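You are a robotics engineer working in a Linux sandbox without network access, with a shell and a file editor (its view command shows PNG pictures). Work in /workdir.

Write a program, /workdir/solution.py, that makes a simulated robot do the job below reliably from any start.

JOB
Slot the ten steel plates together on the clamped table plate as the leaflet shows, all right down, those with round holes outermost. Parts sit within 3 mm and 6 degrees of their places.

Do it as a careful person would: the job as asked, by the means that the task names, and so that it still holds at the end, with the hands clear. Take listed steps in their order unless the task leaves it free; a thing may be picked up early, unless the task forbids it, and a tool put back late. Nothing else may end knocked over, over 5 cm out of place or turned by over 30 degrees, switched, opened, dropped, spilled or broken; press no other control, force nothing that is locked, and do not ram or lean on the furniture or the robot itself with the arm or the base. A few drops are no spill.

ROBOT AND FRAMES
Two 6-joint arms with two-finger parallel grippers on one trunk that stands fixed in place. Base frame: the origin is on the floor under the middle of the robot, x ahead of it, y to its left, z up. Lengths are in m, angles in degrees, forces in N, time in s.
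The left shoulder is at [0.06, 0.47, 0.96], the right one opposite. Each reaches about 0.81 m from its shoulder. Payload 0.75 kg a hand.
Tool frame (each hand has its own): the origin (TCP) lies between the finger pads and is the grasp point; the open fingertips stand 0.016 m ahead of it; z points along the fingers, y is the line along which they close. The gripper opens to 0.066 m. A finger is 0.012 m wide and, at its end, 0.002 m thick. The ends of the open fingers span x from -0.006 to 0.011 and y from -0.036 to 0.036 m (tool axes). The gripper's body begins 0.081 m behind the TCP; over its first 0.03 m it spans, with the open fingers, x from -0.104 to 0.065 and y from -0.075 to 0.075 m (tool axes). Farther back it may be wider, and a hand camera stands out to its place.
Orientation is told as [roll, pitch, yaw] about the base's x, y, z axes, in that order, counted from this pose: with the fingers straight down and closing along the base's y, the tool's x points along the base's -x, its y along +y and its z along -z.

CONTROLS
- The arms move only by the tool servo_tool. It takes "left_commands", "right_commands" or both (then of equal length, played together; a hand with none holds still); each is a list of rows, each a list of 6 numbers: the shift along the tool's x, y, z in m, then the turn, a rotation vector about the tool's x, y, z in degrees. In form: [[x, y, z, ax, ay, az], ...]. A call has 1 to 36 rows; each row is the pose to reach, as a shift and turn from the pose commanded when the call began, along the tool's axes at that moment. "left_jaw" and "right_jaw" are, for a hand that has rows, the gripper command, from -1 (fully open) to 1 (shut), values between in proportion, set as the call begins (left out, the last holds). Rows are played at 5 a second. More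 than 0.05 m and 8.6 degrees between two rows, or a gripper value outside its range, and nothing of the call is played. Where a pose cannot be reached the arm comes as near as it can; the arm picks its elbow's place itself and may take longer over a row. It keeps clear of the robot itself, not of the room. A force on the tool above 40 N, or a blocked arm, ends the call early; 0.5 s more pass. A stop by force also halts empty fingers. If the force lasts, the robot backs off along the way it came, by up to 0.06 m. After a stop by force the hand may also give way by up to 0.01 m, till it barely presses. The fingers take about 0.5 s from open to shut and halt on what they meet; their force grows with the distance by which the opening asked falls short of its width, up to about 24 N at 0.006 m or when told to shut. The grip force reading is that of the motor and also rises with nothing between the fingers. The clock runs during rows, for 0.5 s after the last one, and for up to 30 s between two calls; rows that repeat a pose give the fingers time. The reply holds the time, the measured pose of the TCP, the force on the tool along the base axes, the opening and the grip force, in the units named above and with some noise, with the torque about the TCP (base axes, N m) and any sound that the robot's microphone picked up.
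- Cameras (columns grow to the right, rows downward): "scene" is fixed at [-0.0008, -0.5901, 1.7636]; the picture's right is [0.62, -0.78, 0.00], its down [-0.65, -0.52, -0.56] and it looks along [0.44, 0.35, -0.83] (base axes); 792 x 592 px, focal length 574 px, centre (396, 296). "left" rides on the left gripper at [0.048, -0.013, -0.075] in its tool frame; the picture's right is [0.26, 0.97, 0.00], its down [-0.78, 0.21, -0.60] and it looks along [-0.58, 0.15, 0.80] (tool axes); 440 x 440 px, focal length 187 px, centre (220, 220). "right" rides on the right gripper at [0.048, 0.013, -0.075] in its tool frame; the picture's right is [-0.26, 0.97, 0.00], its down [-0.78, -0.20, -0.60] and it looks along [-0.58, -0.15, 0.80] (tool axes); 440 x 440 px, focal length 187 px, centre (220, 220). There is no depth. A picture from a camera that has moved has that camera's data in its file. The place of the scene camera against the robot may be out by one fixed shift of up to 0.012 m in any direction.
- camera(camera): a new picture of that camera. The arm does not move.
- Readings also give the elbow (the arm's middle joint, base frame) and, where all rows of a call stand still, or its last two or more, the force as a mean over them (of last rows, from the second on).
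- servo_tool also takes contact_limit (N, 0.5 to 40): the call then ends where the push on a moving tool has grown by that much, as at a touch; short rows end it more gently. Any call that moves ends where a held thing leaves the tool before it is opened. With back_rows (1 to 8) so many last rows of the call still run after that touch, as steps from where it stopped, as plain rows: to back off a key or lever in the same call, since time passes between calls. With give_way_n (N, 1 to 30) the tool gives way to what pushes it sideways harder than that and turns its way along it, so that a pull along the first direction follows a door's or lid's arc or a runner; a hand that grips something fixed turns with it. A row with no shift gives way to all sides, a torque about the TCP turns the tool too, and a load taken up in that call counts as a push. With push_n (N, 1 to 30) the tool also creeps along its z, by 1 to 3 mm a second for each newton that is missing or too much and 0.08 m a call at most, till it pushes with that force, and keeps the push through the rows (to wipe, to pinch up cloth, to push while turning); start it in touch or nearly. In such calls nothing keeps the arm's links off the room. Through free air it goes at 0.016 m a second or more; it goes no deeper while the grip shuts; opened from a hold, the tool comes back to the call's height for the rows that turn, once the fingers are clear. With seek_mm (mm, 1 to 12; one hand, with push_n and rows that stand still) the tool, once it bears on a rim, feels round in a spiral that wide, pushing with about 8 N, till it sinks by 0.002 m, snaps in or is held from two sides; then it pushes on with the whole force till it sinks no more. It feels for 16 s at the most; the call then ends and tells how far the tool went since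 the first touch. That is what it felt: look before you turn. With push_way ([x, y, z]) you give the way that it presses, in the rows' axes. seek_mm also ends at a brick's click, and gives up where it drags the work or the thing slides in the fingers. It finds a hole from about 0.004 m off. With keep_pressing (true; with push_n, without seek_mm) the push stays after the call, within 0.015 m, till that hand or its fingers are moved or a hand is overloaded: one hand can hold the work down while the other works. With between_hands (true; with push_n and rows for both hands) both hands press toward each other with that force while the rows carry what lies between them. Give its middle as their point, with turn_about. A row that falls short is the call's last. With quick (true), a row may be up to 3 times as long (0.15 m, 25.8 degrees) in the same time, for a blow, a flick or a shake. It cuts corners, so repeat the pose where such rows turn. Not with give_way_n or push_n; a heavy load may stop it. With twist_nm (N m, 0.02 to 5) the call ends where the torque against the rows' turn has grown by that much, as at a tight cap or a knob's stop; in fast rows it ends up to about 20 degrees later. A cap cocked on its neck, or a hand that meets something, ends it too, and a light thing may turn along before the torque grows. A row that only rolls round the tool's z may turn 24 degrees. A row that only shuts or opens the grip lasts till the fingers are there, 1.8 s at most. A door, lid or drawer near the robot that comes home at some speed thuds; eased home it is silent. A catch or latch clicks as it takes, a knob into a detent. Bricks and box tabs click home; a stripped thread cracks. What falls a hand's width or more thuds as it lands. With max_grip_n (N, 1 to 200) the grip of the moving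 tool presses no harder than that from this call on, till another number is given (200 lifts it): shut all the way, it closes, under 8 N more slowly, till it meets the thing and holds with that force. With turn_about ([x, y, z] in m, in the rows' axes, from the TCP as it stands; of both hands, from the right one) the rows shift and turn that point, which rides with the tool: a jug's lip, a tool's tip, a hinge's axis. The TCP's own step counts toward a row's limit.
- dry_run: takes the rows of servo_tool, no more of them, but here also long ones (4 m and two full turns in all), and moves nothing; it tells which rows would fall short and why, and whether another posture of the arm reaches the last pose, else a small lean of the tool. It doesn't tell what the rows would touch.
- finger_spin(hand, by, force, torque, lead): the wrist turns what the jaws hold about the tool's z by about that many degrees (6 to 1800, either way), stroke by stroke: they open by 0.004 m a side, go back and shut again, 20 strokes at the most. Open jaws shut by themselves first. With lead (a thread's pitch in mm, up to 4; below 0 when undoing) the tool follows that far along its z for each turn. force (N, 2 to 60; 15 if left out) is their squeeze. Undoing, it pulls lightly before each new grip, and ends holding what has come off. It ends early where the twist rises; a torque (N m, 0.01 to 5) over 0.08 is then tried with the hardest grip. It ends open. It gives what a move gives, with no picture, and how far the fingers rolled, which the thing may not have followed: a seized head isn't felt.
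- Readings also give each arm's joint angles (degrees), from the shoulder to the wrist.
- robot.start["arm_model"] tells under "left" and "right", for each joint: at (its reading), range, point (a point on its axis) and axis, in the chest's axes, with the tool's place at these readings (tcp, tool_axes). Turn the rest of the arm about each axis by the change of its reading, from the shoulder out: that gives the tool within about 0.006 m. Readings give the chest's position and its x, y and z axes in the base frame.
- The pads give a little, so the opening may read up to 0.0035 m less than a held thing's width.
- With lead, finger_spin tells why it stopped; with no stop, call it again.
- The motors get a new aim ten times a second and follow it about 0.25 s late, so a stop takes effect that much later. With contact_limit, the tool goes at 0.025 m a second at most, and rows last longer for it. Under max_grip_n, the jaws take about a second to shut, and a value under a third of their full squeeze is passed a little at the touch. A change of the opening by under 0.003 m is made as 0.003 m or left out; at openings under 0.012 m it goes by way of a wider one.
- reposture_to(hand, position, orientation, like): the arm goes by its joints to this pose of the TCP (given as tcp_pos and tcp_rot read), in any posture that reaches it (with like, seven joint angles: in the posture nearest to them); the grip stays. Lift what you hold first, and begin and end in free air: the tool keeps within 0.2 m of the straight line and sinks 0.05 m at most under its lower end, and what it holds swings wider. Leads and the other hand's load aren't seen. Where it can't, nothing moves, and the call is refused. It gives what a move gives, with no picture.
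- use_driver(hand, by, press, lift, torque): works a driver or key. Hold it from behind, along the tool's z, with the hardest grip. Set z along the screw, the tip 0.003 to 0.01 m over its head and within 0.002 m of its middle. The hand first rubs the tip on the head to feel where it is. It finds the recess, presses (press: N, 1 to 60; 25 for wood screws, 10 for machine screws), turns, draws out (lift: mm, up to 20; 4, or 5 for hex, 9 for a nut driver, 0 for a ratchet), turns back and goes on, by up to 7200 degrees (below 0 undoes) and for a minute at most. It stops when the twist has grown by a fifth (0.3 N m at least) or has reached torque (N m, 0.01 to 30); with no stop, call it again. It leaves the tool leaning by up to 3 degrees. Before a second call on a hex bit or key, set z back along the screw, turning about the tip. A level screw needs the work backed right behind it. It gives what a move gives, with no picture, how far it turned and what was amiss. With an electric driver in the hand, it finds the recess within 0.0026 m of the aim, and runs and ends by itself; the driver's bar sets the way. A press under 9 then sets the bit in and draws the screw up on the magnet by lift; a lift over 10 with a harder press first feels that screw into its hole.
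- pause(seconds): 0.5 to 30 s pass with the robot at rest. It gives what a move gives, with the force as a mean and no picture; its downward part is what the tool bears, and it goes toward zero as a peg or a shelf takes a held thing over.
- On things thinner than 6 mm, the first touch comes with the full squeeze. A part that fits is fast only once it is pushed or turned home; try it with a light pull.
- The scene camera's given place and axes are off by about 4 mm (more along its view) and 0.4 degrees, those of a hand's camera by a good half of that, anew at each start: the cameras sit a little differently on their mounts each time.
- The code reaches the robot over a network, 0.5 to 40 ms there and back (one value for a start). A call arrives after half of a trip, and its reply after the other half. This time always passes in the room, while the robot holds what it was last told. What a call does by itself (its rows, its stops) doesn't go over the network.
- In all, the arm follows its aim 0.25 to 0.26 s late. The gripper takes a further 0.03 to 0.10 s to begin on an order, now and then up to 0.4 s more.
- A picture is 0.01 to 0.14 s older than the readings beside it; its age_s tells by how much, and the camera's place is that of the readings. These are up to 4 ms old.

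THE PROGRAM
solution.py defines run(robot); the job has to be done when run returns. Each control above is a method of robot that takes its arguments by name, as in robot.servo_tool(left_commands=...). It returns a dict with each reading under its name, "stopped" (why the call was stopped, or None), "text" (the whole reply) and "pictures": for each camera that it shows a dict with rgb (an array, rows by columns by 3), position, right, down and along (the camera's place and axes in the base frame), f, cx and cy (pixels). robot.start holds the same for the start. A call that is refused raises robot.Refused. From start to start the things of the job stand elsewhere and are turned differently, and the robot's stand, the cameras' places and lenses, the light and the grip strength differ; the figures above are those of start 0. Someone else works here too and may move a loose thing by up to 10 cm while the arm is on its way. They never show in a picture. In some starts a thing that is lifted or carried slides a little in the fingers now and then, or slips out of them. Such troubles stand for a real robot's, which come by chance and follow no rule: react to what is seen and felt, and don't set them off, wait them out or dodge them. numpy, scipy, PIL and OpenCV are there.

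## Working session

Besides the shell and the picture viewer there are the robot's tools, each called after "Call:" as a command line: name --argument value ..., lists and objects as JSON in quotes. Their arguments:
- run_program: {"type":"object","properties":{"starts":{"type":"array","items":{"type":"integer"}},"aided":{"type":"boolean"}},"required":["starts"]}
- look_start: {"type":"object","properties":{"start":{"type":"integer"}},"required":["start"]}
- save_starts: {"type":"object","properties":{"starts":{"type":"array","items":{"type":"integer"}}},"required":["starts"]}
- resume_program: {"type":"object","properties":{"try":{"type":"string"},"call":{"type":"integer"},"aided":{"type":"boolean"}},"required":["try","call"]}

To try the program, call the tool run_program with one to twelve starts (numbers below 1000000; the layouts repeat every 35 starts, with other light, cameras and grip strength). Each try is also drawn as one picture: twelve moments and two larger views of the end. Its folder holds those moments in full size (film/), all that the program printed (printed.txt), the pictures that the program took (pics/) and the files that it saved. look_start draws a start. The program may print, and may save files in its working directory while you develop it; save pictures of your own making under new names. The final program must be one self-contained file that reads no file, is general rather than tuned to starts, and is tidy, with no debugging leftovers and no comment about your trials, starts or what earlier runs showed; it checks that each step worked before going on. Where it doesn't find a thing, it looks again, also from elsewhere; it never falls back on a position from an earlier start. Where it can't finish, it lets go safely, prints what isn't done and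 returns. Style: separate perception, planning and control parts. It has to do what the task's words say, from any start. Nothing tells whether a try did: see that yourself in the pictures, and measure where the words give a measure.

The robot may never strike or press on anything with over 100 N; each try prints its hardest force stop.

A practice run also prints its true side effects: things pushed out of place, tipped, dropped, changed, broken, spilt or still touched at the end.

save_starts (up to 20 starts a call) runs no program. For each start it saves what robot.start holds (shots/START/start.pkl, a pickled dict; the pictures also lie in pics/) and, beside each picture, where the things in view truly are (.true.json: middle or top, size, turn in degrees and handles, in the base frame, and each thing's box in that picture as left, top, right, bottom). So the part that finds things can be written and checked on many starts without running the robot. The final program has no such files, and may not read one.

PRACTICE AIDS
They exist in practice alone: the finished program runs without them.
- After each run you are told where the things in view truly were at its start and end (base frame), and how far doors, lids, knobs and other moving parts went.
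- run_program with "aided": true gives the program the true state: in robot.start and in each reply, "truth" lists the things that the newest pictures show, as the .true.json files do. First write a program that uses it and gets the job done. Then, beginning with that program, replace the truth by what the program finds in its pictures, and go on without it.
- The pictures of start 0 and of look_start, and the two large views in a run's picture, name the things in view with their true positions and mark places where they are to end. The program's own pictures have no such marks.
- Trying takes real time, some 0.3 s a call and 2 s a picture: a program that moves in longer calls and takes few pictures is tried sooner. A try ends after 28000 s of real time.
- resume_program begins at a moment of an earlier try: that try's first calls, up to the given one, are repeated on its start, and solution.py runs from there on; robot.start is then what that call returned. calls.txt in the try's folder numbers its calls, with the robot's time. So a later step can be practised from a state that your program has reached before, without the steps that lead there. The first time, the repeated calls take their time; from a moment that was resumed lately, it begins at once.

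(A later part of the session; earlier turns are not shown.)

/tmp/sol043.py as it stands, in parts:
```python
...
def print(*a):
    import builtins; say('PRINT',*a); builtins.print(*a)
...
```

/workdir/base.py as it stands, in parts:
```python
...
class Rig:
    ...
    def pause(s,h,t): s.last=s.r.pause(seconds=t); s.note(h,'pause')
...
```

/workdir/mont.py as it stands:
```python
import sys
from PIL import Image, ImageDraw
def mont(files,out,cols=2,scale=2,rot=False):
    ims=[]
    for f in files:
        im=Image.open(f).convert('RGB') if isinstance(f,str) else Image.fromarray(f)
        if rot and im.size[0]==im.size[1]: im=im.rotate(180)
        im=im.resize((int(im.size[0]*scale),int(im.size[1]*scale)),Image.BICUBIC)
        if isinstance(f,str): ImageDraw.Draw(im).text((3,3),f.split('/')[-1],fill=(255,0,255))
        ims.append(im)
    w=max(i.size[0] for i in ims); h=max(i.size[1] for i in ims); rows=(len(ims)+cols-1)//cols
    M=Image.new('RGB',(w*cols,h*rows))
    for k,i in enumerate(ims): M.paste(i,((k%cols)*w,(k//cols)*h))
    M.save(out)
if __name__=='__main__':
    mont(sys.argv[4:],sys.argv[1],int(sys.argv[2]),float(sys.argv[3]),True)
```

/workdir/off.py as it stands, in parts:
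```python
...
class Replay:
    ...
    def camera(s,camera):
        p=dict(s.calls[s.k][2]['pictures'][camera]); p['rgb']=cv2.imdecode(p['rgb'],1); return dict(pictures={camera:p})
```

```bash
cd /workdir && cat src/f_job.py
```

```text
# ======================================================================================
# Control: a hand at work on a plate, with the other hand's camera looking on
# ======================================================================================
class Hand:
    CARRY, PLAY = 0.085, 0.016
    PERCH, MOST_SLIDE = 14, 0.009

    def __init__(self, arm, sight):
        self.arm, self.sight = arm, sight
        self.helper = None
        self.plate, self.origin, self.span = None, None, THICK
        self.pads = np.eye(4)
        self.watching = False

    # ---- seeing -----------------------------------------------------------------------
    @property
    def place(self):
        return self.arm.tool @ self.plate.local

    @property
    def grip(self):
        return inverse(self.plate.local)

    @property
    def holding(self):
        return bool(self.plate) and self.filled

    @property
    def filled(self):
        """Whether the fingers stand as far apart as the plate's faces, or the edges of a fallen one."""
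        return self.span / 2 < self.arm.width < self.span + 0.002

    def watch(self, seat):
        self.arm.swing(watch_pose(self.arm, seat, self.helper.arm.tool, self.helper.plate))
        self.watching = True

    def overlook(self):
        self.arm.swing(overlook_pose(self.arm, self.sight.table.world))
        self.watching = True

    def rest(self):
        if np.linalg.norm(difference(self.arm.tool, rest_pose(self.arm))[:3]) > 0.04:
            try:
                self.arm.swing(rest_pose(self.arm))
            except Trouble:
                self.arm.move(shift(y=0.03 * self.arm.side, z=0.04) @ self.arm.tool)
                self.arm.swing(rest_pose(self.arm))
        if self.arm.width < OPEN - 0.005:
            self.arm.set_jaw(OPEN)
        self.watching = False

    @property
    def eyes(self):
        return [self.arm] + [self.helper.arm] * self.helper.watching

    def pinched(self, local):
        """A plate's place in the hand, midway between the pads and flat against them."""
        if self.span == HEIGHT:
            return self.pads @ shift(y=-apply(local, MIDDLE)[1]) @ local
        pad = apply(inverse(local), PAD) * (1, 0, 1)
        swing = Rotation.align_vectors([(0, np.sign(local[1, 1]), 0)], [local[:3, 1]])[0].as_matrix()
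        return pose(apply(self.pads, PAD), swing @ local[:3, :3]) @ pose(-pad)

    def see_held(self):
        """Measure how the plate lies in the fingers; it may have slid."""
        plate, before = self.plate, self.pinched(self.plate.local)
        pad, results = apply(inverse(before), PAD), []
        for mm, degrees in (((2, 1.2, 2), (0.7, 1.5, 0.6)), ((8, 1.2, 6), (0.7, 10, 0.6)), ((5, 2, 5), (6, 5, 2))):
            plate.local = before
            seen = self.sight.look(self.eyes, plate, about(pad, spread(mm, degrees)))
            results.append((seen - 0.03 * len(results), plate.local))
            if seen > CLEARLY_SEEN:
                break
        seen, plate.local = max(results, key=lambda result: result[0])
        if seen < FAINTLY_SEEN:
            plate.local = before
            raise Trouble('the plate is not seen in the %s hand' % self.arm.hand)

    def slide_since(self, before):
        """How far the plate has slid down in the fingers from this place in them, as their own camera shows it."""
        plate, pad = self.plate, apply(inverse(before), PAD)
        guesses = [before @ pose(pad) @ turn('y', -np.sign(pad[0]) * droop) @ pose(-pad) @ shift(z=-slide)
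                   for slide, droop in ((0, 0), (0.012, 6), (0.012, 28))]
        self.sight.glance(self.arm, plate, about(pad, spread((2, 0.2, 3), (0.4, 3, 0.4))), guesses)
        slide, plate.local = apply(self.grip, PAD)[2] - pad[2], before
        return slide

    def see_standing(self, plate, mm, degrees, guesses=None):
        return self.sight.look(self.eyes, plate, spread(mm, degrees), guesses)

    def see_leaning(self, plate, upright):
        """Find a long plate that stands in this place or leans from it."""
        foot = shift(0, THICK / 2, -TAB_DEPTH)
        guesses = [upright @ foot @ turn('x', -tilt) @ inverse(foot) for tilt in (0, 7, 14, -8)]
        if self.see_standing(plate, (1.5, 1.5, 2.5), (2.5, 1.5, 1), guesses) < SEEN:
            raise Trouble('a long plate got away from the fingers')

    # ---- moving a held plate ----------------------------------------------------------
    def loads(self, support=0.0):
        """The plate's weight, less what it rests on bears."""
        return [((support - self.plate.shape.weight) * UP, apply(self.plate.local, MIDDLE))]

    def bring(self, *places, support=0.0, touching=False, **options):
        self.arm.move(*[place @ self.grip for place in places], loads=self.loads(support),
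                      free=not (support or touching), **options)

    def braced(self, place_at):
        """The place_at(tilt) that the arm reaches with its shoulder at rest."""
        return place_at(braced_tilt(self.arm, lambda tilt: place_at(tilt) @ self.grip))

    def steer(self, place_at, speed=0.02, **options):
        """Move a long plate with the shoulder at rest, since it cannot lift it this far out. The tilt gives way."""
        self.bring(self.braced(place_at), speed=speed, resting=[SHOULDER], **options)

    def descend(self, place_at, tilt, bend):
        """Bring a long plate down at this tilt, or at the one that the reach or the weak shoulder calls for."""
        tilt = least_tilt(self.arm, lambda tilt: place_at(tilt) @ self.grip, tilt, bend)
        if self.arm.bends(place_at(tilt) @ self.grip)[0] > self.arm.angles[SHOULDER]:
            self.bring(place_at(tilt), speed=0.04)
        else:
            self.steer(place_at, 0.04)

    def offsets(self, place):
        """How far the plate's lower corners are from where they would be in this place: along, across, up."""
        corners = [(x, 0, 0) for x in (-0.075, 0.075)]
        return apply(inverse(place) @ self.place, corners) - corners

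    def carry(self, place, tilt=0, bend=BENT):
        """Lift the plate out and carry it over the others to above this place."""
        arm, start, table = self.arm, self.place, self.sight.table.world
        if self.plate.length == LONG and start[2, 3] > table[2, 3] + 0.11:
            return self.descend(tilting(arm, shift(z=self.CARRY) @ place), tilt, bend)
        rubbing = self.plate.length == SHORT and self.sight.over_table(start) and not arm.can_raise(self.loads(-3))
        strong = self.plate.length == SHORT or arm.can_raise(self.loads())
        top = table[2, 3] + self.CARRY if strong else self.origin[2, 3] + HEIGHT + TAB_DEPTH + 0.014

        def raised(spot, height):
            return shift(z=height - spot[2, 3]) @ spot

        for height, speed in ((min(start[2, 3] + 0.032, top), 0.04), (top, 0.1)):
            if strong and not rubbing:
                self.bring(in_reach(arm, raised(start, height), self.grip), speed=speed, touching=height < top)
            else:
                self.steer(tilting(arm, raised(start, height), rubbing * HEIGHT / 2), 0.04, touching=True)
            if self.span == THICK and np.linalg.norm(difference(self.origin, start)[:3]) < 0.012:
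                self.check_lift(start)
        if strong:
            self.bring(in_reach(arm, raised(place, top), self.grip, tilt, bend), speed=0.12)
        else:
            for spot in (between(start, place, 0.5), place):
                self.steer(tilting(arm, raised(spot, top)), 0.12, touching=True)

    def check_lift(self, start):
        """A plate that sticks, or has slid to the fingertips, is not carried off but let go where it stood."""
        plate, slide = self.plate, self.slide_since(self.plate.local)
        stuck = plate.length == LONG and self.place[2, 3] < start[2, 3] + 0.015
        if stuck or slide > self.MOST_SLIDE:
            self.bring(shift(z=0.6 * slide) @ start, speed=0.03, support=plate.shape.weight)
            self.let_go()
            plate.local = self.origin
            self.withdraw(plate)
            raise Trouble('a plate sticks in its slots' if stuck else 'a plate slid in the %s hand' % self.arm.hand)

    def show(self, seat):
        if not self.helper.watching:
            self.helper.watch(seat)
        self.see_held()
        self.pads = shift(0, apply(self.plate.local, apply(self.grip, PAD) * (1, 0, 1))[1], 0)

    # ---- taking and letting go --------------------------------------------------------
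    def reach_for(self, plate, grip, pivot):
        """Bring the open fingers down astride a plate, so that they can tilt it about the pivot's height."""
        arm, grip = self.arm, grip @ inverse(self.pads)
        bend = WELL_BENT if plate.parked else STRETCHED if plate.fallen else BENT
        self.span = HEIGHT if plate.fallen else THICK

        def above(height):
            level = HEIGHT if height and not plate.fallen else pivot
            return in_reach(arm, shift(z=height) @ righted(plate.world, level), grip, 0, bend, level) @ grip

        if np.linalg.norm(difference(arm.tool, above(0.09))[3:]) > 45 * DEG:
            arm.swing(above(0.11))
        arm.move(above(0.09), above(0.04), speed=0.15, jaw=self.span + self.PLAY)
        for height in (0.02, 0.0):
            if self.sight.look([arm], plate, spread(1.0, 0.5), steady=True) < SEEN:
                raise Trouble('the plate is not where it was')
            arm.move(above(height), speed=0.04, free=not plate.fallen)
            if plate.fallen and arm.tool[2, 3] > above(height)[2, 3] + 0.016:
                raise DeadEnd('something bars the way to a fallen plate')
        for _ in range(5):
            if abs(arm.tool[2, 3] - above(0)[2, 3]) > 0.003 and not plate.fallen:
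                arm.nudge(above(0))

    def close_on(self, plate):
        self.arm.set_jaw(0)
        if not self.filled:
            self.arm.set_jaw(self.span + self.PLAY)
            raise Trouble('the %s hand did not get hold of the plate' % self.arm.hand)
        self.sight.update_hands()
        plate.attach(self.sight.hands[self.arm])
        plate.local = self.pinched(plate.local)
        self.plate = plate

    def take(self, plate, grip):
        self.reach_for(plate, grip, (plate.parked or plate.fallen) * HEIGHT / 2)
        self.origin = plate.world
        self.close_on(plate)
        if self.helper.plate is plate:
            self.take_over()
        self.sight.glance(self.arm, plate, about(apply(self.grip, PAD), spread((0.3, 1.5, 0.3), (0.5, 0.2, 0.5))))

    def let_go(self):
        self.sight.update_hands()
        self.plate.attach(None)
        self.plate = None
        self.arm.set_jaw(FORK - THICK + self.span)
        self.arm.loads = []

    def rise(self, place, height, **options):
        """Raise the empty hand, tilting it about a plate's place if the reach calls for it."""
        grip = inverse(place) @ self.arm.tool
        self.arm.move(in_reach(self.arm, shift(z=height) @ place, grip, 0, STRETCHED) @ grip, **options)

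    def withdraw(self, plate):
        self.rise(plate.world, 0.04, speed=0.04, jaw=self.span + self.PLAY - 0.003)

    def leave(self, place):
        self.helper.rest()
        self.rise(place, 0.05)

    def retreat(self):
        """Draw the empty hand up out of whatever it is in, and back."""
        tool = self.arm.tool
        height = self.sight.table.world[2, 3] + 0.14 - tool[2, 3] if self.sight.table else 0
        if height > 0:
            heading = np.arctan2(tool[1, 1], tool[0, 1]) / DEG + 90
            self.rise(pose(tool[:3, 3]) @ turn('z', heading), height, speed=0.04)
        self.rest()

    def put_back(self):
        """Put the plate where it was taken from, or, failing that, on whatever is under it."""
        plate = self.plate
        try:
            self.helper.rest()
            if self.span == HEIGHT:
                return self.lay_back()
            self.carry(self.origin)
            if plate.parked:
                self.show(self.origin)
                return self.park(self.origin)
            self.lower_into_rack()
        except Trouble:
            if self.plate:
                down = shift(z=min(self.sight.table.world[2, 3] - self.place[2, 3], 0))
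                with suppress(Trouble):
                    self.arm.send([down @ self.arm.command], contact_limit=18)
        if self.plate:
            self.let_go()
            self.withdraw(plate)

    def lower_into_rack(self):
        for _ in range(3):
            hover = in_reach(self.arm, shift(z=0.018) @ self.origin, self.grip)
            self.bring(hover, speed=0.04)
            self.see_held()
            self.align(hover, (0.003, 0.0008, 0.003))
            self.bring(in_reach(self.arm, self.origin, self.grip), speed=0.02, support=self.plate.shape.weight)
            if self.offsets(self.origin)[:, 2].max() < 0.005:
                return

    # ---- fallen plates ----------------------------------------------------------------
    def grip_on_edges(self, plate, offset, leans):
        sight, spot = self.sight, plate.world @ shift(offset, 0, HEIGHT / 2)
        if sight.over_bar(spot):
            return None
        ground = 0 if sight.over_table(spot, HEIGHT / 2) else -TABLE_OVER_BENCH
        gap = max(difference(sight.table.world, spot)[2] - THICK / 2 - ground, 0)
        return edge_grip(self.arm, plate.upright, offset, leans, gap, sight.besides(plate))

    def lifting_grip(self, plate, offset):
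        return self.grip_on_edges(plate, offset, (-1, 12))

    def offering_grip(self, plate, place):
        """The grip, if any, at a fallen plate's middle for holding it up in this place."""
        if plate.world[2, 1] * side_to(self.arm, place) < 0:
            plate.local = plate.local @ turn('z', 180)
        return self.lifting_grip(plate, -0.009 * way_to(self.helper.arm, place) * (plate.length == LONG))

    def haul_plan(self, plate):
        """The grip and the route for dragging a plate that lies on the table plate, if there are both."""
        arm, sight, table = self.arm, self.sight, self.sight.table.world
        near = sight.over_table(plate.upright, plate.length / 3)
        places = near and haul_route(arm, table, plate, sight.besides(plate))
        grips = (self.grip_on_edges(plate, end, (12, 19, 26)) for end in near_ends(arm, table, plate))
        return places and next(((grip, places) for grip in grips if grip is not None), None)

    def haul(self, plate, grip, places):
        """Take a fallen plate by its near end, raise that end and drag the plate through these places."""
        end = np.sign(grip[0, 3]) * plate.length / 2
        self.take(plate, grip)
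        starts = [heeled(between(self.origin, places[0], share), end, 8) for share in (0, 0.2, 0.4, 0.6)]
        start = [place for place in starts if self.arm.reaches(place @ self.grip, STRETCHED)][:1]
        try:
            raised = [heeled(place, end, 8) for place in places]
            self.bring(*start, *raised, speed=0.04, support=plate.shape.weight / 2)
            self.bring(heeled(places[-1], end, 3 * (plate.length == LONG)), speed=0.03, support=plate.shape.weight)
        finally:
            self.let_go()
            self.withdraw(plate)

    def pick_up(self, plate, grip):
        """Take a fallen plate by its edges, draw it in until the shoulder can lift it, and raise it."""
        self.take(plate, grip)
        self.carry(self.origin)
        for place in [drawn_in(self.arm, self.place, degrees) for degrees in range(0, 41, 10)]:
            if not self.arm.can_raise(self.loads(-0.5)):
                self.bring(place, resting=[SHOULDER], touching=True)
        self.bring(aloft(self.arm, self.origin), speed=0.12)

    def turn_over(self, place):
        """Raise a plate that is held by its edges, wheel it round to lie as in this place, and bring it over that."""
        self.bring(aloft(self.arm, self.place), speed=0.12)
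        self.arm.wheel(aloft(self.arm, place) @ self.grip)
        self.bring(in_reach(self.arm, shift(z=0.07) @ place, self.grip), speed=0.12)

    def offer(self, place):
        """Hold the plate up near this place, and upright as the other hand's camera shows it."""
        self.helper.rest()
        swung = [self.plate.local @ turn('z', degrees) for degrees in (0, -18, 18, -36, 36, -54, 54)]
        self.sight.glance(self.arm, self.plate, about(MIDDLE, spread((2, 3, 1), (4, 2, 6))), swung)
        self.turn_over(place)
        self.bring(place)
        self.helper.watch(place)
        for mm, degrees in ((8, 4), (3, 1.5)):
            if self.sight.look([self.helper.arm], self.plate, about(MIDDLE, spread(mm, degrees))) < SEEN:
                raise Trouble('the plate is not seen in the %s hand' % self.arm.hand)
            self.bring(turned_like(self.arm, self.place, place), speed=0.04, resting=[SHOULDER])
        self.sight.look([self.helper.arm], self.plate, about(MIDDLE, spread(1.5, 0.7)))
        self.helper.rest()

    def take_over(self):
        """Take up the weight of the plate that both hands hold, and draw the other hand away."""
        giver = self.helper.arm
        self.origin, self.helper.plate = self.plate.seat, None
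        try:
            self.bring(self.place, touching=True)
        finally:
            giver.move(giver.tool, loads=[], free=False, jaw=OPEN)
            giver.move(giver.tool @ shift(z=-0.07))
            self.helper.rest()

    def lay_back(self):
        plate = self.plate
        if not plate.fallen:
            self.turn_over(self.origin)
        self.bring(*[in_reach(self.arm, shift(z=height) @ self.origin, self.grip) for height in (0.07, 0.02)])
        self.bring(in_reach(self.arm, self.origin, self.grip), speed=0.03, support=plate.shape.weight)
        self.let_go()
        self.withdraw(plate)

    # ---- long plates ------------------------------------------------------------------
    def set_down(self, spot, across, bend):
        """Stand a long plate on the low edges of its tabs, tilted toward the robot."""
        self.descend(lambda tilt: perched(spot, tilt, 0, 0.016), self.PERCH, bend)
        self.see_held()
        self.steer(lambda tilt: perched(spot, tilt, across, 0.006))
        self.creep(spot, across, 0.006)
        self.steer(lambda tilt: perched(spot, tilt, across, 0), support=self.plate.shape.weight)

    def tabs_in(self, seat):
        edges = tab_edges(self.place, seat)
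        return edges[:, 2].max() < -0.0018 and np.abs(edges[:, 1]).max() < 0.004

    def creep(self, seat, across, height=None):
        """Edge the tabs' low edges to this far across their slots: at a height, or sliding on what bears them."""
        for _ in range(8):
            edges = tab_edges(self.place, seat)
            level = height or edges[:, 2].mean() - 0.0001
            miss = edges - TAB_EDGES * (1, 0, 0) - (0, across, level)
            if (np.abs(miss) < (0.0006, 0.0006, 0.003)).all() or edges[:, 2].max() < -0.003:
                return
            self.arm.nudge(self.braced(lambda tilt: perched(seat, tilt, across, level)) @ self.grip)

    def drag_in(self, seat):
        """Draw the tabs across their slots until both have dropped in."""
        for attempt in range(8):
            edges = tab_edges(self.place, seat)
            if edges[:, 1].max() > 0.0027 or abs(edges[:, 0].mean()) > 0.0013 or attempt % 3 == 2:
                self.creep(seat, 0.0)
            self.creep(seat, 0.0026)
            across = np.clip(tab_edges(self.place, seat)[:, 1].mean(), 0.001, 0.003)
            self.steer(lambda tilt: perched(seat, tilt, across, -0.0035), support=self.plate.shape.weight + 1)
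            self.see_held()
            if self.tabs_in(seat):
                return
        raise Trouble('the tabs of a long plate did not go into their slots')

    def fork(self, tips, lean, speed=0.015):
        """Move the open fingers astride a long plate. Shoulder and elbow rest, as they are too coarse for this."""
        tools = [fork_pose(self.arm, tip, lean, self.pads) for tip in tips]
        self.arm.move(*tools, speed=speed, free=False, resting=[SHOULDER, ELBOW])

    def stand_up(self, plate, offset, lean, loose=False, depth=0.015):
        """Push a leaning plate upright with the open fingers: it sinks into its slots or, if loose, stands free."""
        across = 0.002 + 0.001 * loose if tilt_of(plate.world) > 0 else 0.006
        for _ in range(5):
            upright = standing(plate.world, plate.seat) if loose else plate.seat
            self.fork([fork_tip(upright, offset, lean, across, depth)], lean)
            self.see_leaning(plate, upright)
            if abs(tilt_of(plate.world)) < 2.7:
                break
            across -= 0.0005 * tilt_of(plate.world)

    def shift_grip(self, old, new, lean):
        """Stand a long plate free on its tabs, pass the open fingers along it and take it again near its end."""
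        plate = self.plate
        self.let_go()
        self.stand_up(plate, old, lean, loose=True)
        self.arm.set_jaw(THICK + self.PLAY)
        upright = standing(plate.world, plate.seat)
        way = np.linspace((old, 0.005, 0.015), (new, 0.008, 0.021), 5)
        self.fork([fork_tip(upright, offset, lean, across, depth) for offset, across, depth in way], lean, 0.03)
        self.see_leaning(plate, upright)
        if tilt_of(plate.world) > 6:
            self.arm.set_jaw(FORK)
            self.stand_up(plate, new, lean, loose=True, depth=0.021)
        self.close_on(plate)

    def slide_home(self, seat):
        """Line a long plate up with its seat, clear of the clamps, and slide it along on its tabs."""
        self.see_held()
        for along in tab_edges(self.place, seat)[:, 0].mean() * np.array([1, 0.7, 0.4, 0.07]):
            spot = seat @ shift(along)
            self.steer(lambda tilt: perched(spot, tilt, 0.001, 0), support=self.plate.shape.weight)
            edges = tab_edges(self.place, spot)
            if abs(edges[:, 0].mean()) > 0.012:
                raise Trouble('a long plate does not slide')
            if edges[:, 1].min() < -0.002:
                self.creep(spot, 0.001)
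        self.see_held()

    # ---- short plates -----------------------------------------------------------------
    def align(self, place, tolerance):
        for _ in range(5):
            self.bring(place, speed=0.025)
            if (np.abs(self.offsets(place)) < tolerance).all():
                break

    def pass_level(self, place, level, tolerance):
        """Lower the plate past a level at which edges meet, gently enough to leave the grip as it is."""
        for _ in range(5):
            above = shift(z=level + 0.013) @ place
            if self.place[2, 3] < above[2, 3] and not self.arm.can_raise(self.loads(-3)):
                self.steer(tilting(self.arm, above, HEIGHT / 2), 0.04, touching=True)
            else:
                self.bring(above, speed=0.04, touching=True)
            self.see_held()
            self.align(shift(z=level + 0.005) @ place, tolerance)
            self.bring(shift(z=level - 0.005) @ place, speed=0.015, support=0.5)
            self.see_held()
            if self.offsets(place)[:, 2].max() > level - 0.002:
                self.bring(shift(z=level - 0.007) @ place, speed=0.015, support=self.plate.shape.weight)
                self.see_held()
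            if self.offsets(place)[:, 2].max() < level - 0.002:
                return
        raise Trouble('a short plate did not go down')

    def release_height(self, place):
        others = self.sight.besides(self.plate)
        return next(height for height in np.arange(0, 0.05, 0.002)
                    if clearance(gripper_skin(shift(z=height) @ place @ self.grip, FORK), others) > 0.003)

    def park(self, station):
        """Hang a short plate across the long ones, between their slots."""
        place = in_reach(self.arm, station, self.grip, 0, WELL_BENT, HEIGHT / 2)
        self.pass_level(place, HEIGHT / 2, (0.0008, 0.003, 0.003))
        self.bring(shift(z=self.release_height(place)) @ place, speed=0.02, support=self.plate.shape.weight / 2)
        plate, aside = self.plate, apply(inverse(station) @ self.place, MIDDLE)[1]
        self.let_go()
        plate.local, plate.parked = station @ shift(0, aside, 0), True
        self.withdraw(plate)
        self.see_standing(plate, (1, 3, 2), (0.5, 1, 1.5))

    def slot_in(self, seat):
        """Lower a short plate into the long ones' slots, as far as the fingers have room."""
        for level in (HEIGHT, HEIGHT / 2):
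            self.pass_level(seat, level, (0.0008, 0.0008, 0.003))
        self.bring(shift(z=self.release_height(seat)) @ seat, speed=0.02, support=self.plate.shape.weight / 2)

    def push_down(self, plate, grip):
        """Take a short plate that sticks in its slots by the very edge and push it home."""
        self.take(plate, shift(z=2 * GRIP_DEPTH) @ grip)
        self.bring(plate.seat, speed=0.02, support=plate.shape.weight + 8)
        self.let_go()
```

```bash
cd /workdir && P=runs/058_start229/pics; python3 mont.py /tmp/m.png 3 1.3 $P/285_right.png $P/288_right.png $P/291_right.png $P/299_left.png $P/300_right.png $P/315_right.png && cat src/c_arm.py
```

```text
# ======================================================================================
# Control: one arm, with its sag, its friction and the error of its readings
# ======================================================================================
FINGERS_DOWN = pose(axes=np.diag([-1.0, 1.0, -1.0]))
JOINTS = [0, 1, 3, 4, 5, 6]
OPEN = 0.066
STRETCHED, BENT, WELL_BENT = 29, 36, 50
SHOULDER, ELBOW, ROLL = 1, 2, 5


class Trouble(Exception):
    """A step did not work."""


class DeadEnd(Trouble):
    """A step did not work, and trying it again would only do harm."""


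def tool_pose(reply, hand):
    axes = Rotation.from_euler('xyz', reply[hand + '_tcp_rot'], degrees=True).as_matrix()
    return pose(reply[hand + '_tcp_pos'], axes) @ FINGERS_DOWN


class Kinematics:
    def __init__(self, model, chest):
        self.rest = np.radians(model['at'])[JOINTS]
        self.limits = np.radians(model['range'])[JOINTS]
        self.points = apply(chest, np.array(model['point'])[JOINTS])
        axes = np.array(model['axis'])[JOINTS] @ chest[:3, :3].T
        self.axes = axes / np.linalg.norm(axes, axis=1, keepdims=True)
        self.tool = chest @ pose(model['tcp'], Rotation.from_matrix(np.array(model['tool_axes']).T).as_matrix())
        self.shoulder, self.wrist = self.points[1], apply(inverse(self.tool), self.points[4])
        self.links = np.linalg.norm([self.points[2] - self.shoulder, self.points[4] - self.points[2]], axis=1)
        self.zeros = self.rest[1:3] - self.bends(self.tool)

    def bends(self, tool):
        """The upper arm's angle from upright and the elbow's bend that bring the wrist behind this tool pose."""
        (upper, fore), way = self.links, apply(tool, self.wrist) - self.shoulder
        bend = np.arccos(np.clip((way @ way - upper ** 2 - fore ** 2) / (2 * upper * fore), -1, 1))
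        rise = np.arctan2(fore * np.sin(bend), upper + fore * np.cos(bend))
        return np.array([np.arctan2(np.hypot(*way[:2]), way[2]) - rise, bend])

    def posture(self, tool):
        """The joint angles for a pose with the elbow up and the wrist bent down."""
        way, rest = apply(tool, self.wrist) - self.shoulder, self.points[4] - self.shoulder
        waist = self.rest[0] + (np.arctan2(way[1], way[0]) - np.arctan2(rest[1], rest[0])) * self.axes[0, 2]
        angles = np.r_[waist, self.bends(tool) + self.zeros, 0, 1, 0]
        angles[5] = difference(self.forward(angles)[0], tool)[5] * np.sign(self.axes[5] @ self.tool[:3, 2])
        angles = self.solve(tool, angles)[0]
        if np.sin(angles[4]) < 0:
            angles[3:] = angles[3] + np.pi, -angles[4], angles[5] + np.pi
        return (angles + np.pi) % (2 * np.pi) - np.pi

    def forward(self, angles):
        """The tool's pose, its Jacobian and the joints' places."""
        turns = Rotation.from_rotvec(self.axes * (angles - self.rest)[:, None]).as_matrix()
        chain, axes, points = np.eye(4), [], []
        for rotation, axis, point in zip(turns, self.axes, self.points):
            axes.append(chain[:3, :3] @ axis)
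            points.append(apply(chain, point))
            chain = chain @ pose(point - rotation @ point, rotation)
        tool, axes, points = chain @ self.tool, np.array(axes), np.array(points)
        return tool, np.vstack([np.cross(axes, tool[:3, 3] - points).T, axes.T]), points

    def solve(self, target, angles, resting=()):
        """Joint angles for a pose, near the given ones, and how far (m) they miss it. Resting joints stay."""
        angles, scale = np.array(angles), np.repeat([1, 0.05 if resting else 0.2], 3)
        for _ in range(40):
            tool, jacobian, _ = self.forward(angles)
            error = (difference(tool, target).reshape(2, 3) @ tool[:3, :3].T).ravel() * scale
            if np.linalg.norm(error) < 1e-5:
                break
            jacobian = jacobian * scale[:, None] * [joint not in resting for joint in range(6)]
            step = np.linalg.solve(jacobian.T @ jacobian + 2e-5 * np.eye(6), jacobian.T @ error)
            angles += step * min(1, 0.5 / np.abs(step).max())
            angles[2] = max(angles[2], 16 * DEG)
        return angles, np.linalg.norm(error)


class ReadingError:
    """Learns from pictures how far the tool truly is from where it is read (a Gaussian process)."""

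    def __init__(self):
        self.places, self.errors, self.noises = [], [], []

    @staticmethod
    def place(reading, load):
        return np.r_[reading[:3, 3] / 0.25, reading[:3, :3].ravel() / 1.3, load / 6]

    @staticmethod
    def kernel(a, b):
        gap = np.linalg.norm(a[:, None] - b, axis=2)
        return (np.kron(np.ones_like(gap), spread(11, 2.2)) + np.kron(np.exp(-gap ** 2 / 2), spread(3, 1.2))
                + np.kron(np.exp(-gap / 0.4), spread(1.2, 0.4)))

    def add(self, reading, load, true, covariance):
        axes = np.kron(np.eye(2), true[:3, :3])
        self.places.append(self.place(reading, load))
        self.errors.append(np.r_[true[:3, 3] - reading[:3, 3],
                                 Rotation.from_matrix(true[:3, :3] @ reading[:3, :3].T).as_rotvec()])
        self.noises.append(axes @ covariance @ axes.T)

    def at(self, reading, load):
        """The error (room axes) expected at a reading, and its covariance."""
        here = self.place(reading, load)[None]
        own = self.kernel(here, here)
        if not self.places:
            return np.zeros(6), own
        places = np.array(self.places)
        ages = np.arange(len(places))[::-1]
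        near = np.argsort(np.linalg.norm(places - here, axis=1) + 0.002 * ages)[:14]
        known = self.kernel(places[near], places[near])
        for k, index in enumerate(near):
            known[6 * k:6 * k + 6, 6 * k:6 * k + 6] += self.noises[index] + spread(0.6, 0.25) * min(ages[index], 2)
        cross = self.kernel(here, places[near])
        gain = np.linalg.solve(known, cross.T).T
        return gain @ np.array(self.errors)[near].ravel(), own - gain @ cross.T

    @staticmethod
    def applied(reading, error):
        return pose(reading[:3, 3] + error[:3], Rotation.from_rotvec(error[3:]).as_matrix() @ reading[:3, :3])


class Arm:
    """Loads are lists of (force on the tool in room axes, where it acts in tool axes)."""
    STIFFNESS = np.array([60.0, 188.0, 270.0, 55.0, 60.0, 20.0])
    FRICTION = np.array([0.13, 0.10, 0.12, 0.08, 0.17, 0.15]) * DEG
    RUBBING = np.array([1.0, 1.0, 0.8, 0.6, 0.65, 1.0])
    LEARNING = np.array([0.35, 0.35, 0.1, 0.2, 0.1, 0.2])
    SHOULDER_MARGIN, MOST_LAG = 2.5 * DEG, 3.78 * DEG

    def __init__(self, robot, hand):
        start = robot.start
        self.robot, self.hand, self.reply = robot, hand, start
        self.side = 1 if hand == 'left' else -1
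        chest = pose(start['chest position'], np.array(start['chest axes']).T)
        self.kinematics = Kinematics(start['arm_model'][hand], chest)
        self.error = ReadingError()
        self.command, self.opening = self.reading, self.width
        self.loads = []
        self.lag_bias = np.zeros((2, 6))

    @property
    def reading(self):
        return tool_pose(self.reply, self.hand)

    @property
    def width(self):
        return self.reply[self.hand + '_width']

    @property
    def angles(self):
        return self.kinematics.solve(self.reading, np.radians(self.reply[self.hand + '_joint angles'])[JOINTS])[0]

    @property
    def load(self):
        return -sum(force[2] for force, _ in self.loads)

    def believed(self):
        """The tool's true pose as far as it is known, and the covariance of that in tool axes."""
        error, covariance = self.error.at(self.reading, self.load)
        tool = self.error.applied(self.reading, error)
        axes = np.kron(np.eye(2), tool[:3, :3])
        return tool, axes.T @ covariance @ axes

    @property
    def tool(self):
        return self.believed()[0]

    def reading_for(self, tool):
        return self.error.applied(tool, -self.error.at(tool, self.load)[0])

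    def bends(self, tool):
        return self.kinematics.bends(self.reading_for(tool)) + self.kinematics.zeros

    def reaches(self, tool, bend=BENT):
        """Whether the arm reaches a pose with its elbow bent by at least so many degrees."""
        shoulder, elbow = self.bends(tool)
        return shoulder <= self.kinematics.limits[1, 1] - self.SHOULDER_MARGIN and elbow >= bend * DEG

    def wrist_room(self, tool, roll=180):
        """Degrees to spare before the wrist nears its limits or its stretched-out posture, or the forearm this roll."""
        wrist, limits = self.kinematics.posture(self.reading_for(tool))[3:] / DEG, self.kinematics.limits[3:] / DEG
        room = np.minimum(wrist - limits[:, 0], limits[:, 1] - wrist) - (8, 8, 3)
        return min(*room, wrist[1] - 13, roll - abs(wrist[0]))

    def at_ease(self, tool, bend=BENT):
        return self.reaches(tool, bend) and self.wrist_room(tool) > 0

    def lags(self, angles, loads):
        """How far each joint stays from its command while it turns forward (row 0) and backward (row 1)."""
        tool, jacobian, points = self.kinematics.forward(angles)
        wrist = -np.cross(jacobian[3:].T, points[4] - points)[:, 2]
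        own = (wrist * (0, 6.1, 3.0, 0, 0, 0) - jacobian[2] * (0, 3.5, 2.6, 1.6, 1.1, 0)) / self.STIFFNESS
        wrench = sum((np.r_[force, np.cross(tool[:3, :3] @ point, force)] for force, point in loads), np.zeros(6))
        sag = own + wrench @ jacobian / self.STIFFNESS
        friction = self.RUBBING * (self.FRICTION + 0.36 * np.abs(own) + 0.31 * np.abs(sag))
        return np.array([sag - friction, sag + friction]) + self.lag_bias

    def call(self, control, command, **arguments):
        try:
            self.reply = control(**arguments)
        except self.robot.Refused as refusal:
            raise Trouble('a move of the %s arm was refused: %s' % (self.hand, refusal))
        self.command = command
        if self.reply['stopped']:
            self.command = self.kinematics.forward(self.angles - self.lags(self.angles, self.loads).mean(0))[0]
            raise Trouble('the %s arm was stopped: %s' % (self.hand, self.reply['stopped']))

    def send(self, commands, jaw=None, **options):
        """Play commanded poses; steps too long for one row are split."""
        poses = [self.command]
        for command in commands:
            start = poses[-1]
            step = difference(start, command)
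            count = int(np.ceil(max(np.linalg.norm(step[:3]) / 0.045, np.linalg.norm(step[3:]) / (7.5 * DEG), 1)))
            poses += [between(start, command, (k + 1) / count) for k in range(count)]
        if jaw is not None:
            self.opening, options[self.hand + '_jaw'] = jaw, float(np.clip(1 - 2 * jaw / OPEN, -1, 1))
        for first in range(1, len(poses), 36):
            self.play(poses[first:first + 36], **options)

    def play(self, poses, **options):
        """One call. A plate that comes loose from the open fingers ends it early, but is no reason to stop."""
        rows = [(difference(self.command, p) / np.array([1, 1, 1, DEG, DEG, DEG])).tolist() for p in poses]
        try:
            self.call(self.robot.servo_tool, poses[-1], **{self.hand + '_commands': rows}, **options)
        except Trouble as trouble:
            loosened = re.search(r'row (\d+).*left the tool', str(trouble))
            if not (loosened and self.opening):
                raise
            self.send(poses[int(loosened[1]) - 1:])

    def track(self, path, loads, resting, **options):
        """Run along joint waypoints, one to a row, with each joint's lag taken up in advance."""
        previous = self.angles
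        forward, backward = self.lags(previous, self.loads)
        lag = previous - self.kinematics.solve(self.command, previous)[0]
        state = np.clip((lag - forward) / np.maximum(backward - forward, 0.05 * DEG), -0.5, 1.5)
        way, commands = np.zeros(6), []
        for row, angles in enumerate(path[:1] + path):
            moving = np.abs(angles - previous) > 0.04 * DEG
            way = np.where(moving, np.sign(angles - previous), way)
            previous = np.where(moving & (row > 0), angles, previous)
            state = np.where(way == 0, state, way < 0)
            for joint in resting:
                state[joint] = np.clip(state[joint if ELBOW in resting else ELBOW], 0.25, 0.8)
            share = min(row / min(len(path), 4), 1)
            forward, backward = (1 - share) * self.lags(angles, self.loads) + share * self.lags(angles, loads)
            lag = forward + state * np.maximum(backward - forward, 0.05 * DEG)
            commands.append(self.kinematics.forward(previous - lag)[0])
        self.loads = loads
        self.send(commands + commands[-1:] * 2, **options)
        return way

    def joint_path(self, tools, speed, resting):
        """Joint waypoints through true tool poses at a speed in m/s, along straight lines unless joints rest."""
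        here, path = self.reading, [self.angles]
        for goal in map(self.reading_for, tools):
            step = difference(here, goal)
            count = int(np.ceil(max(np.linalg.norm(step[:3]), 0.2 * np.linalg.norm(step[3:]), 1e-6) / (0.2 * speed)))
            for share in [1] if resting else np.arange(1, count + 1) / count:
                angles, miss = self.kinematics.solve(between(here, goal, share), path[-1], resting)
                if miss > 0.004:
                    raise Trouble('the %s arm does not reach that far' % self.hand)
                path += list(np.linspace(path[-1], angles, 1 + (count if resting else 1))[1:])
            here = goal
        return path[1:]

    def move(self, *tools, speed=0.08, loads=None, free=True, resting=(), **options):
        """Move through true tool poses. In free air, what is left over improves the model of the lags."""
        path = self.joint_path(tools, speed, resting)
        if loads is not None:
            path += path[-1:] * (4 - len(path))
        way = self.track(path, self.loads if loads is None else loads, resting, **options)
        if free:
            left_over = np.clip(self.angles - path[-1], -0.5 * DEG, 0.5 * DEG)
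            self.lag_bias += self.LEARNING * left_over * np.array([way > 0, way < 0])

    def nudge(self, tool):
        """Add what is missing to the command, the shoulder left at rest, so that friction gives way in the end."""
        angles = self.angles
        goal = self.kinematics.solve(self.reading_for(tool), angles, [SHOULDER])[0]
        step = np.clip(goal - angles, -0.4 * DEG, 0.4 * DEG)
        self.send([self.kinematics.forward(self.kinematics.solve(self.command, angles)[0] + step)[0]] * 2)

    def can_raise(self, loads):
        """Whether the shoulder's motor is strong enough to raise these loads from here."""
        return (self.lags(self.angles, loads) - self.lag_bias)[1, SHOULDER] < self.MOST_LAG

    def swing(self, tool):
        """Go to a pose in free air by the joints."""
        goal = self.reading_for(tool)
        like = np.insert(np.degrees(self.kinematics.posture(goal)), 2, 0)
        orientation = Rotation.from_matrix((goal @ FINGERS_DOWN)[:3, :3]).as_euler('xyz', degrees=True)
        self.call(self.robot.reposture_to, goal, hand=self.hand, position=goal[:3, 3].tolist(),
                  orientation=orientation.tolist(), like=like.tolist())

    def wheel(self, tool):
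        """Tip the fingers from down to level, or back, by the joints. The hand rolls so that its x stays level."""
        start, goal = self.angles, self.kinematics.posture(self.reading_for(tool))
        path = np.linspace(start, goal, 32)
        downward = path if tool[2, 2] < self.reading[2, 2] else path[::-1]
        for before, angles in zip(downward, downward[1:]):
            angles[ROLL] = before[ROLL]
            along, across = self.kinematics.forward(angles)[0][2, :2]
            angles[ROLL] += self.side * along * across / (along ** 2 + across ** 2 + 0.1)
        path[:, ROLL] = np.clip(path[:, ROLL], *0.97 * self.kinematics.limits[ROLL])
        self.track([*np.linspace(start, path[0], 18), *path, *np.linspace(path[-1], goal, 18)], self.loads, ())

    def set_jaw(self, width, **options):
        self.send([self.command] * 5, jaw=width, **options)
```

View /tmp/m.png

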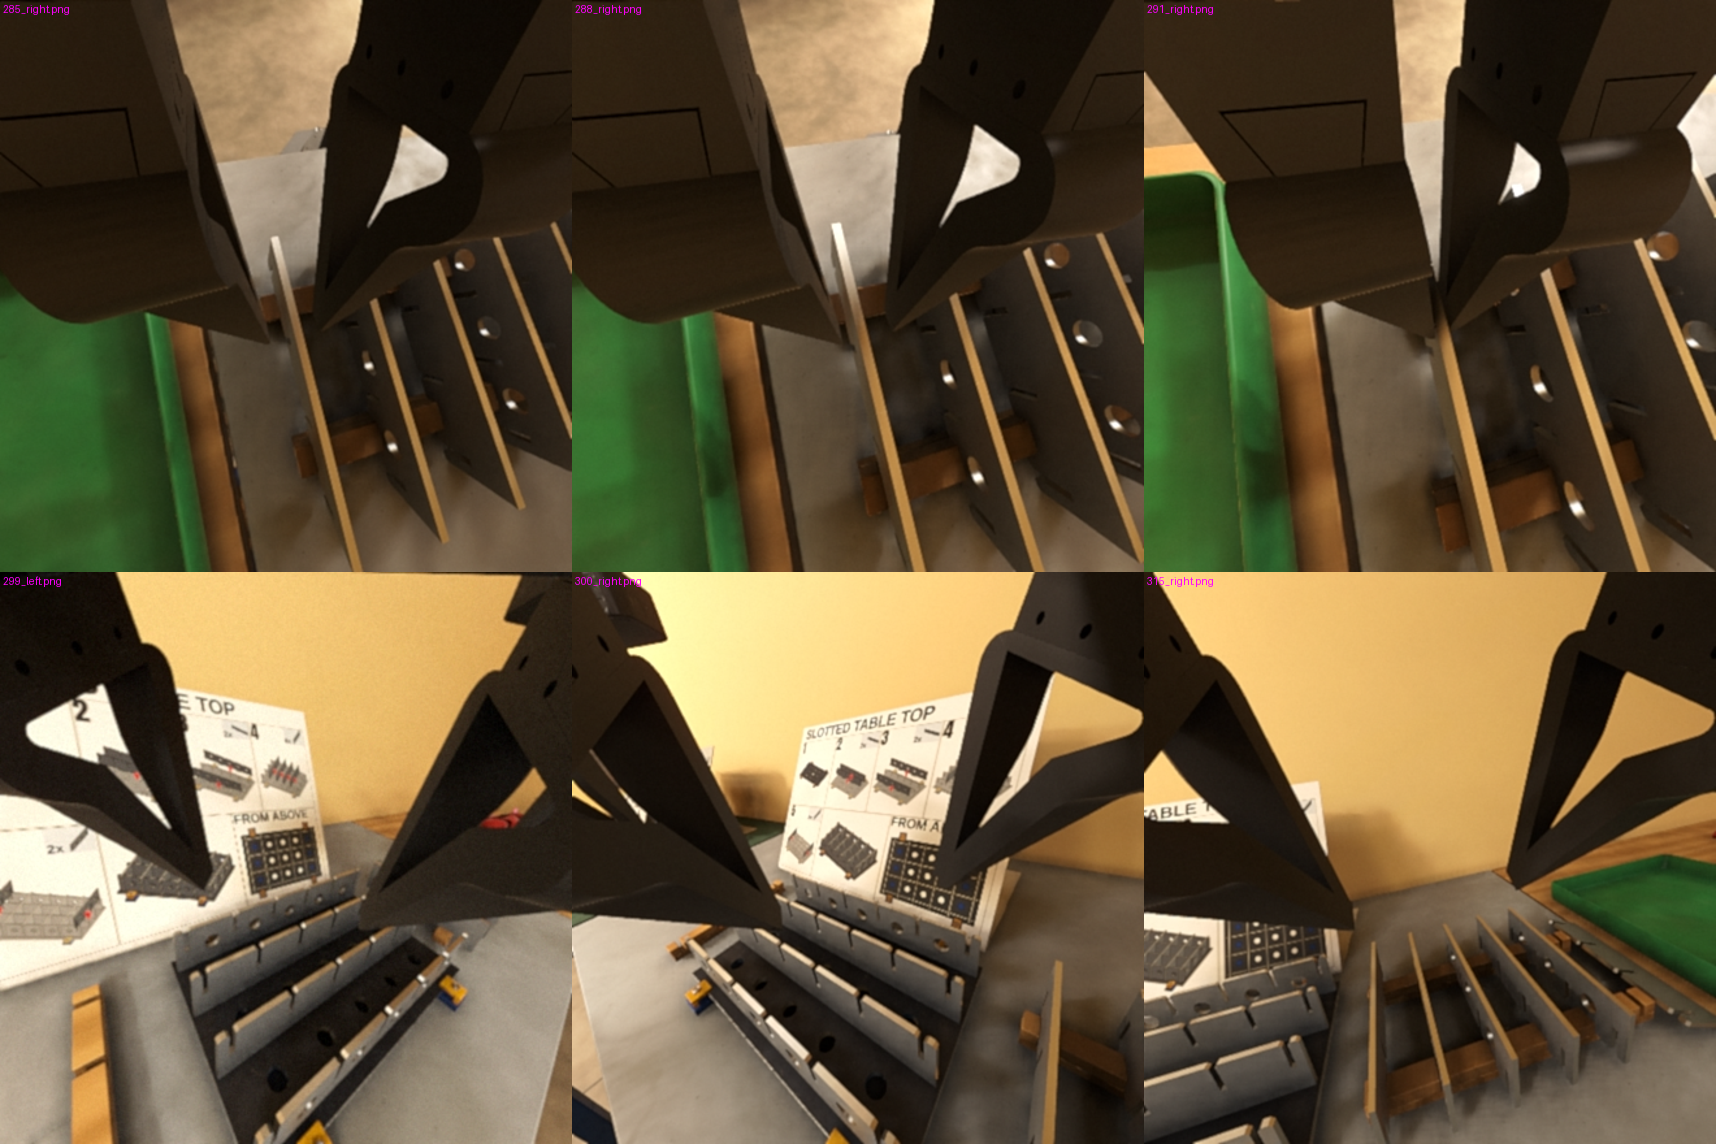

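```bash
cd /workdir && cat > solution.py <<'E'
def run(robot):
    s = robot.start
    print(s.get('text'))
    for cam in ('right', 'scene'):
        r = robot.camera(camera=cam)
        for t in r.get('truth', []):
            if 'short' in str(t.get('name', t)):
                print(cam, str(t)[:260])
    r = robot.pause(seconds=1)
    print(r['text'][-300:])
    robot.camera(camera='right')
E
```

```text
(no output)
```

Call:
resume_program --try "058_start229" --call 258 --aided true

```text
start 229: the program ran to its end; ended at 433 s after 4 calls; force stops 0; side effects: none; picture: runs/059_start229/film.png
truly, at the start (base frame, m): long holed plate middle [0.606, 0.31, 0.77], turned -90.0 degrees; long plain rib middle [0.502, 0.31, 0.77], turned -90.0 degrees; long plain rib middle [0.658, 0.31, 0.77], turned -90.0 degrees; long holed plate middle [0.554, 0.31, 0.77], turned -90.0 degrees; short holed plate middle [0.58, -0.277, 0.773], turned 0.0 degrees; short plain rib middle [0.58, -0.185, 0.773], turned 0.0 degrees; short plain rib middle [0.58, -0.231, 0.773], turned 0.0 degrees; short plain rib middle [0.58, -0.323, 0.773], turned 0.0 degrees; short plain rib middle [0.58, -0.415, 0.773], turned 0.0 degrees; short holed plate middle [0.58, -0.369, 0.773], turned 0.0 degrees; silver nozzle middle [0.45, 0.82, 0.897], turned -90.0 degrees; red tray middle [0.48, 0.67, 0.752], turned -90.0 degrees; burnt insulator middle [0.43, 0.93, 0.746], turned -90.0 degrees; green tray middle [0.6, -0.625, 0.757], turned -90.0 degrees
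truly, at the end (base frame, m): long holed plate middle [0.655, 0.005, 0.776], turned -90.0 degrees; long plain rib middle [0.555, 0.006, 0.776], turned -90.0 degrees; long plain rib middle [0.605, 0.005, 0.776], turned -90.0 degrees; long holed plate middle [0.505, 0.006, 0.776], turned -90.0 degrees; short holed plate middle [0.58, -0.277, 0.773], turned 0.0 degrees; short plain rib middle [0.58, -0.185, 0.773], turned 0.0 degrees; short plain rib middle [0.58, -0.231, 0.773], turned 0.0 degrees; short plain rib middle [0.58, -0.323, 0.773], turned 0.0 degrees; short plain rib middle [0.583, -0.452, 0.751], turned 0.0 degrees; short holed plate middle [0.58, -0.369, 0.773], turned 0.0 degrees; green tray middle [0.6, -0.625, 0.757], turned -90.0 degrees
ripper_force: 19.3
right_joint angles: [10.0, 23.3, 0.0, 107.7, -13.7, 25.0, -160.3]
right_elbow: [0.2311, -0.44, 1.2122]
right joints allow a turn about the tool's z of: [330.0, -10.0]
chest position: [-0.0001, -0.0001, 0.9601]
chest axes: [[1.0, 0.0, 0.0], [0.0, 1.0, 0.0], [0.0, 0.0, 1.0]]
stopped in row 7 (right hand): the held thing left the tool; the commanded pose is now the measured one
right {'name': 'short holed plate', 'centre': [0.58, -0.277, 0.773], 'size': [0.17, 0.004, 0.05], 'yaw': 0.0, 'tilt': 0, 'foot_top_z': [0.748, 0.798]}
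right {'name': 'short plain rib', 'centre': [0.58, -0.185, 0.773], 'size': [0.17, 0.004, 0.05], 'yaw': 0.0, 'tilt': 0, 'foot_top_z': [0.748, 0.798]}
right {'name': 'short plain rib', 'centre': [0.58, -0.231, 0.773], 'size': [0.17, 0.004, 0.05], 'yaw': 0.0, 'tilt': 0, 'foot_top_z': [0.748, 0.798]}
right {'name': 'short plain rib', 'centre': [0.58, -0.323, 0.773], 'size': [0.17, 0.004, 0.05], 'yaw': 0.0, 'tilt': 0, 'foot_top_z': [0.748, 0.798]}
right {'name': 'short plain rib', 'centre': [0.583, -0.452, 0.751], 'size': [0.17, 0.004, 0.05], 'yaw': 0.0, 'tilt': 114, 'foot_top_z': [0.739, 0.763]}
right {'name': 'short holed plate', 'centre': [0.58, -0.369, 0.773], 'size': [0.17, 0.004, 0.05], 'yaw': 0.0, 'tilt': 0, 'foot_top_z': [0.748, 0.798]}
scene {'name': 'short holed plate', 'centre': [0.58, -0.277, 0.773], 'size': [0.17, 0.004, 0.05], 'yaw': 0.0, 'tilt': 0, 'foot_top_z': [0.748, 0.798]}
scene {'name': 'short plain rib', 'centre': [0.58, -0.185, 0.773], 'size': [0.17, 0.004, 0.05], 'yaw': 0.0, 'tilt': 0, 'foot_top_z': [0.748, 0.798]}
scene {'name': 'short plain rib', 'centre': [0.58, -0.231, 0.773], 'size': [0.17, 0.004, 0.05], 'yaw': 0.0, 'tilt': 0, 'foot_top_z': [0.748, 0.798]}
scene {'name': 'short plain rib', 'centre': [0.58, -0.323, 0.773], 'size': [0.17, 0.004, 0.05], 'yaw': 0.0, 'tilt': 0, 'foot_top_z': [0.748, 0.798]}
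scene {'name': 'short plain rib', 'centre': [0.583, -0.452, 0.751], 'size': [0.17, 0.004, 0.05], 'yaw': 0.0, 'tilt': 114, 'foot_top_z': [0.739, 0.763]}
scene {'name': 'short holed plate', 'centre': [0.58, -0.369, 0.773], 'size': [0.17, 0.004, 0.05], 'yaw': 0.0, 'tilt': 0, 'foot_top_z': [0.748, 0.798]}
 -0.2, -0.27]
right_moment: [0.06, -0.23, 0.05]
right_width: 0.0
right_gripper_force: 19.6
right_joint angles: [10.0, 23.3, 0.0, 107.7, -13.0, 25.0, -160.6]
right_elbow: [0.2311, -0.44, 1.2122]
chest position: [-0.0001, -0.0001, 0.9601]
chest axes: [[1.0, 0.0, 0.0], [0.0, 1.0, 0.0], [0.0, 0.0, 1.0]]
```

```bash
cd /workdir && cp solution_v42_final.py solution.py; ls runs/059_start229/pics; P=runs/058_start229/pics; ls $P | grep right.png | awk -F_ '$1>=330' | tr '\n' ' '; python3 mont.py /tmp/m.png 3 1.3 runs/059_start229/pics/$(ls runs/059_start229/pics | grep right.png | tail -1) $P/317_right.png $P/319_right.png $P/332_right.png $P/334_right.png $P/337_right.png
```

```text
294_right.json
294_right.png
295_scene.json
295_scene.png
297_right.json
297_right.png
332_right.png 334_right.png 337_right.png 343_right.png 345_right.png 349_right.png 351_right.png 360_right.png 374_right.png 376_right.png 379_right.png 385_right.png 387_right.png 392_right.png 394_right.png 404_right.png 418_right.png 420_right.png 422_right.png 428_right.png 430_right.png 435_right.png 437_right.png 447_right.png 461_right.png 463_right.png 465_right.png 477_right.png 479_right.png 481_right.png 487_right.png 489_right.png 494_right.png 496_right.png 506_right.png 520_right.png 522_right.png 524_right.png 535_right.png 537_right.png 540_right.png 545_right.png 547_right.png 552_right.png 554_right.png 
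```

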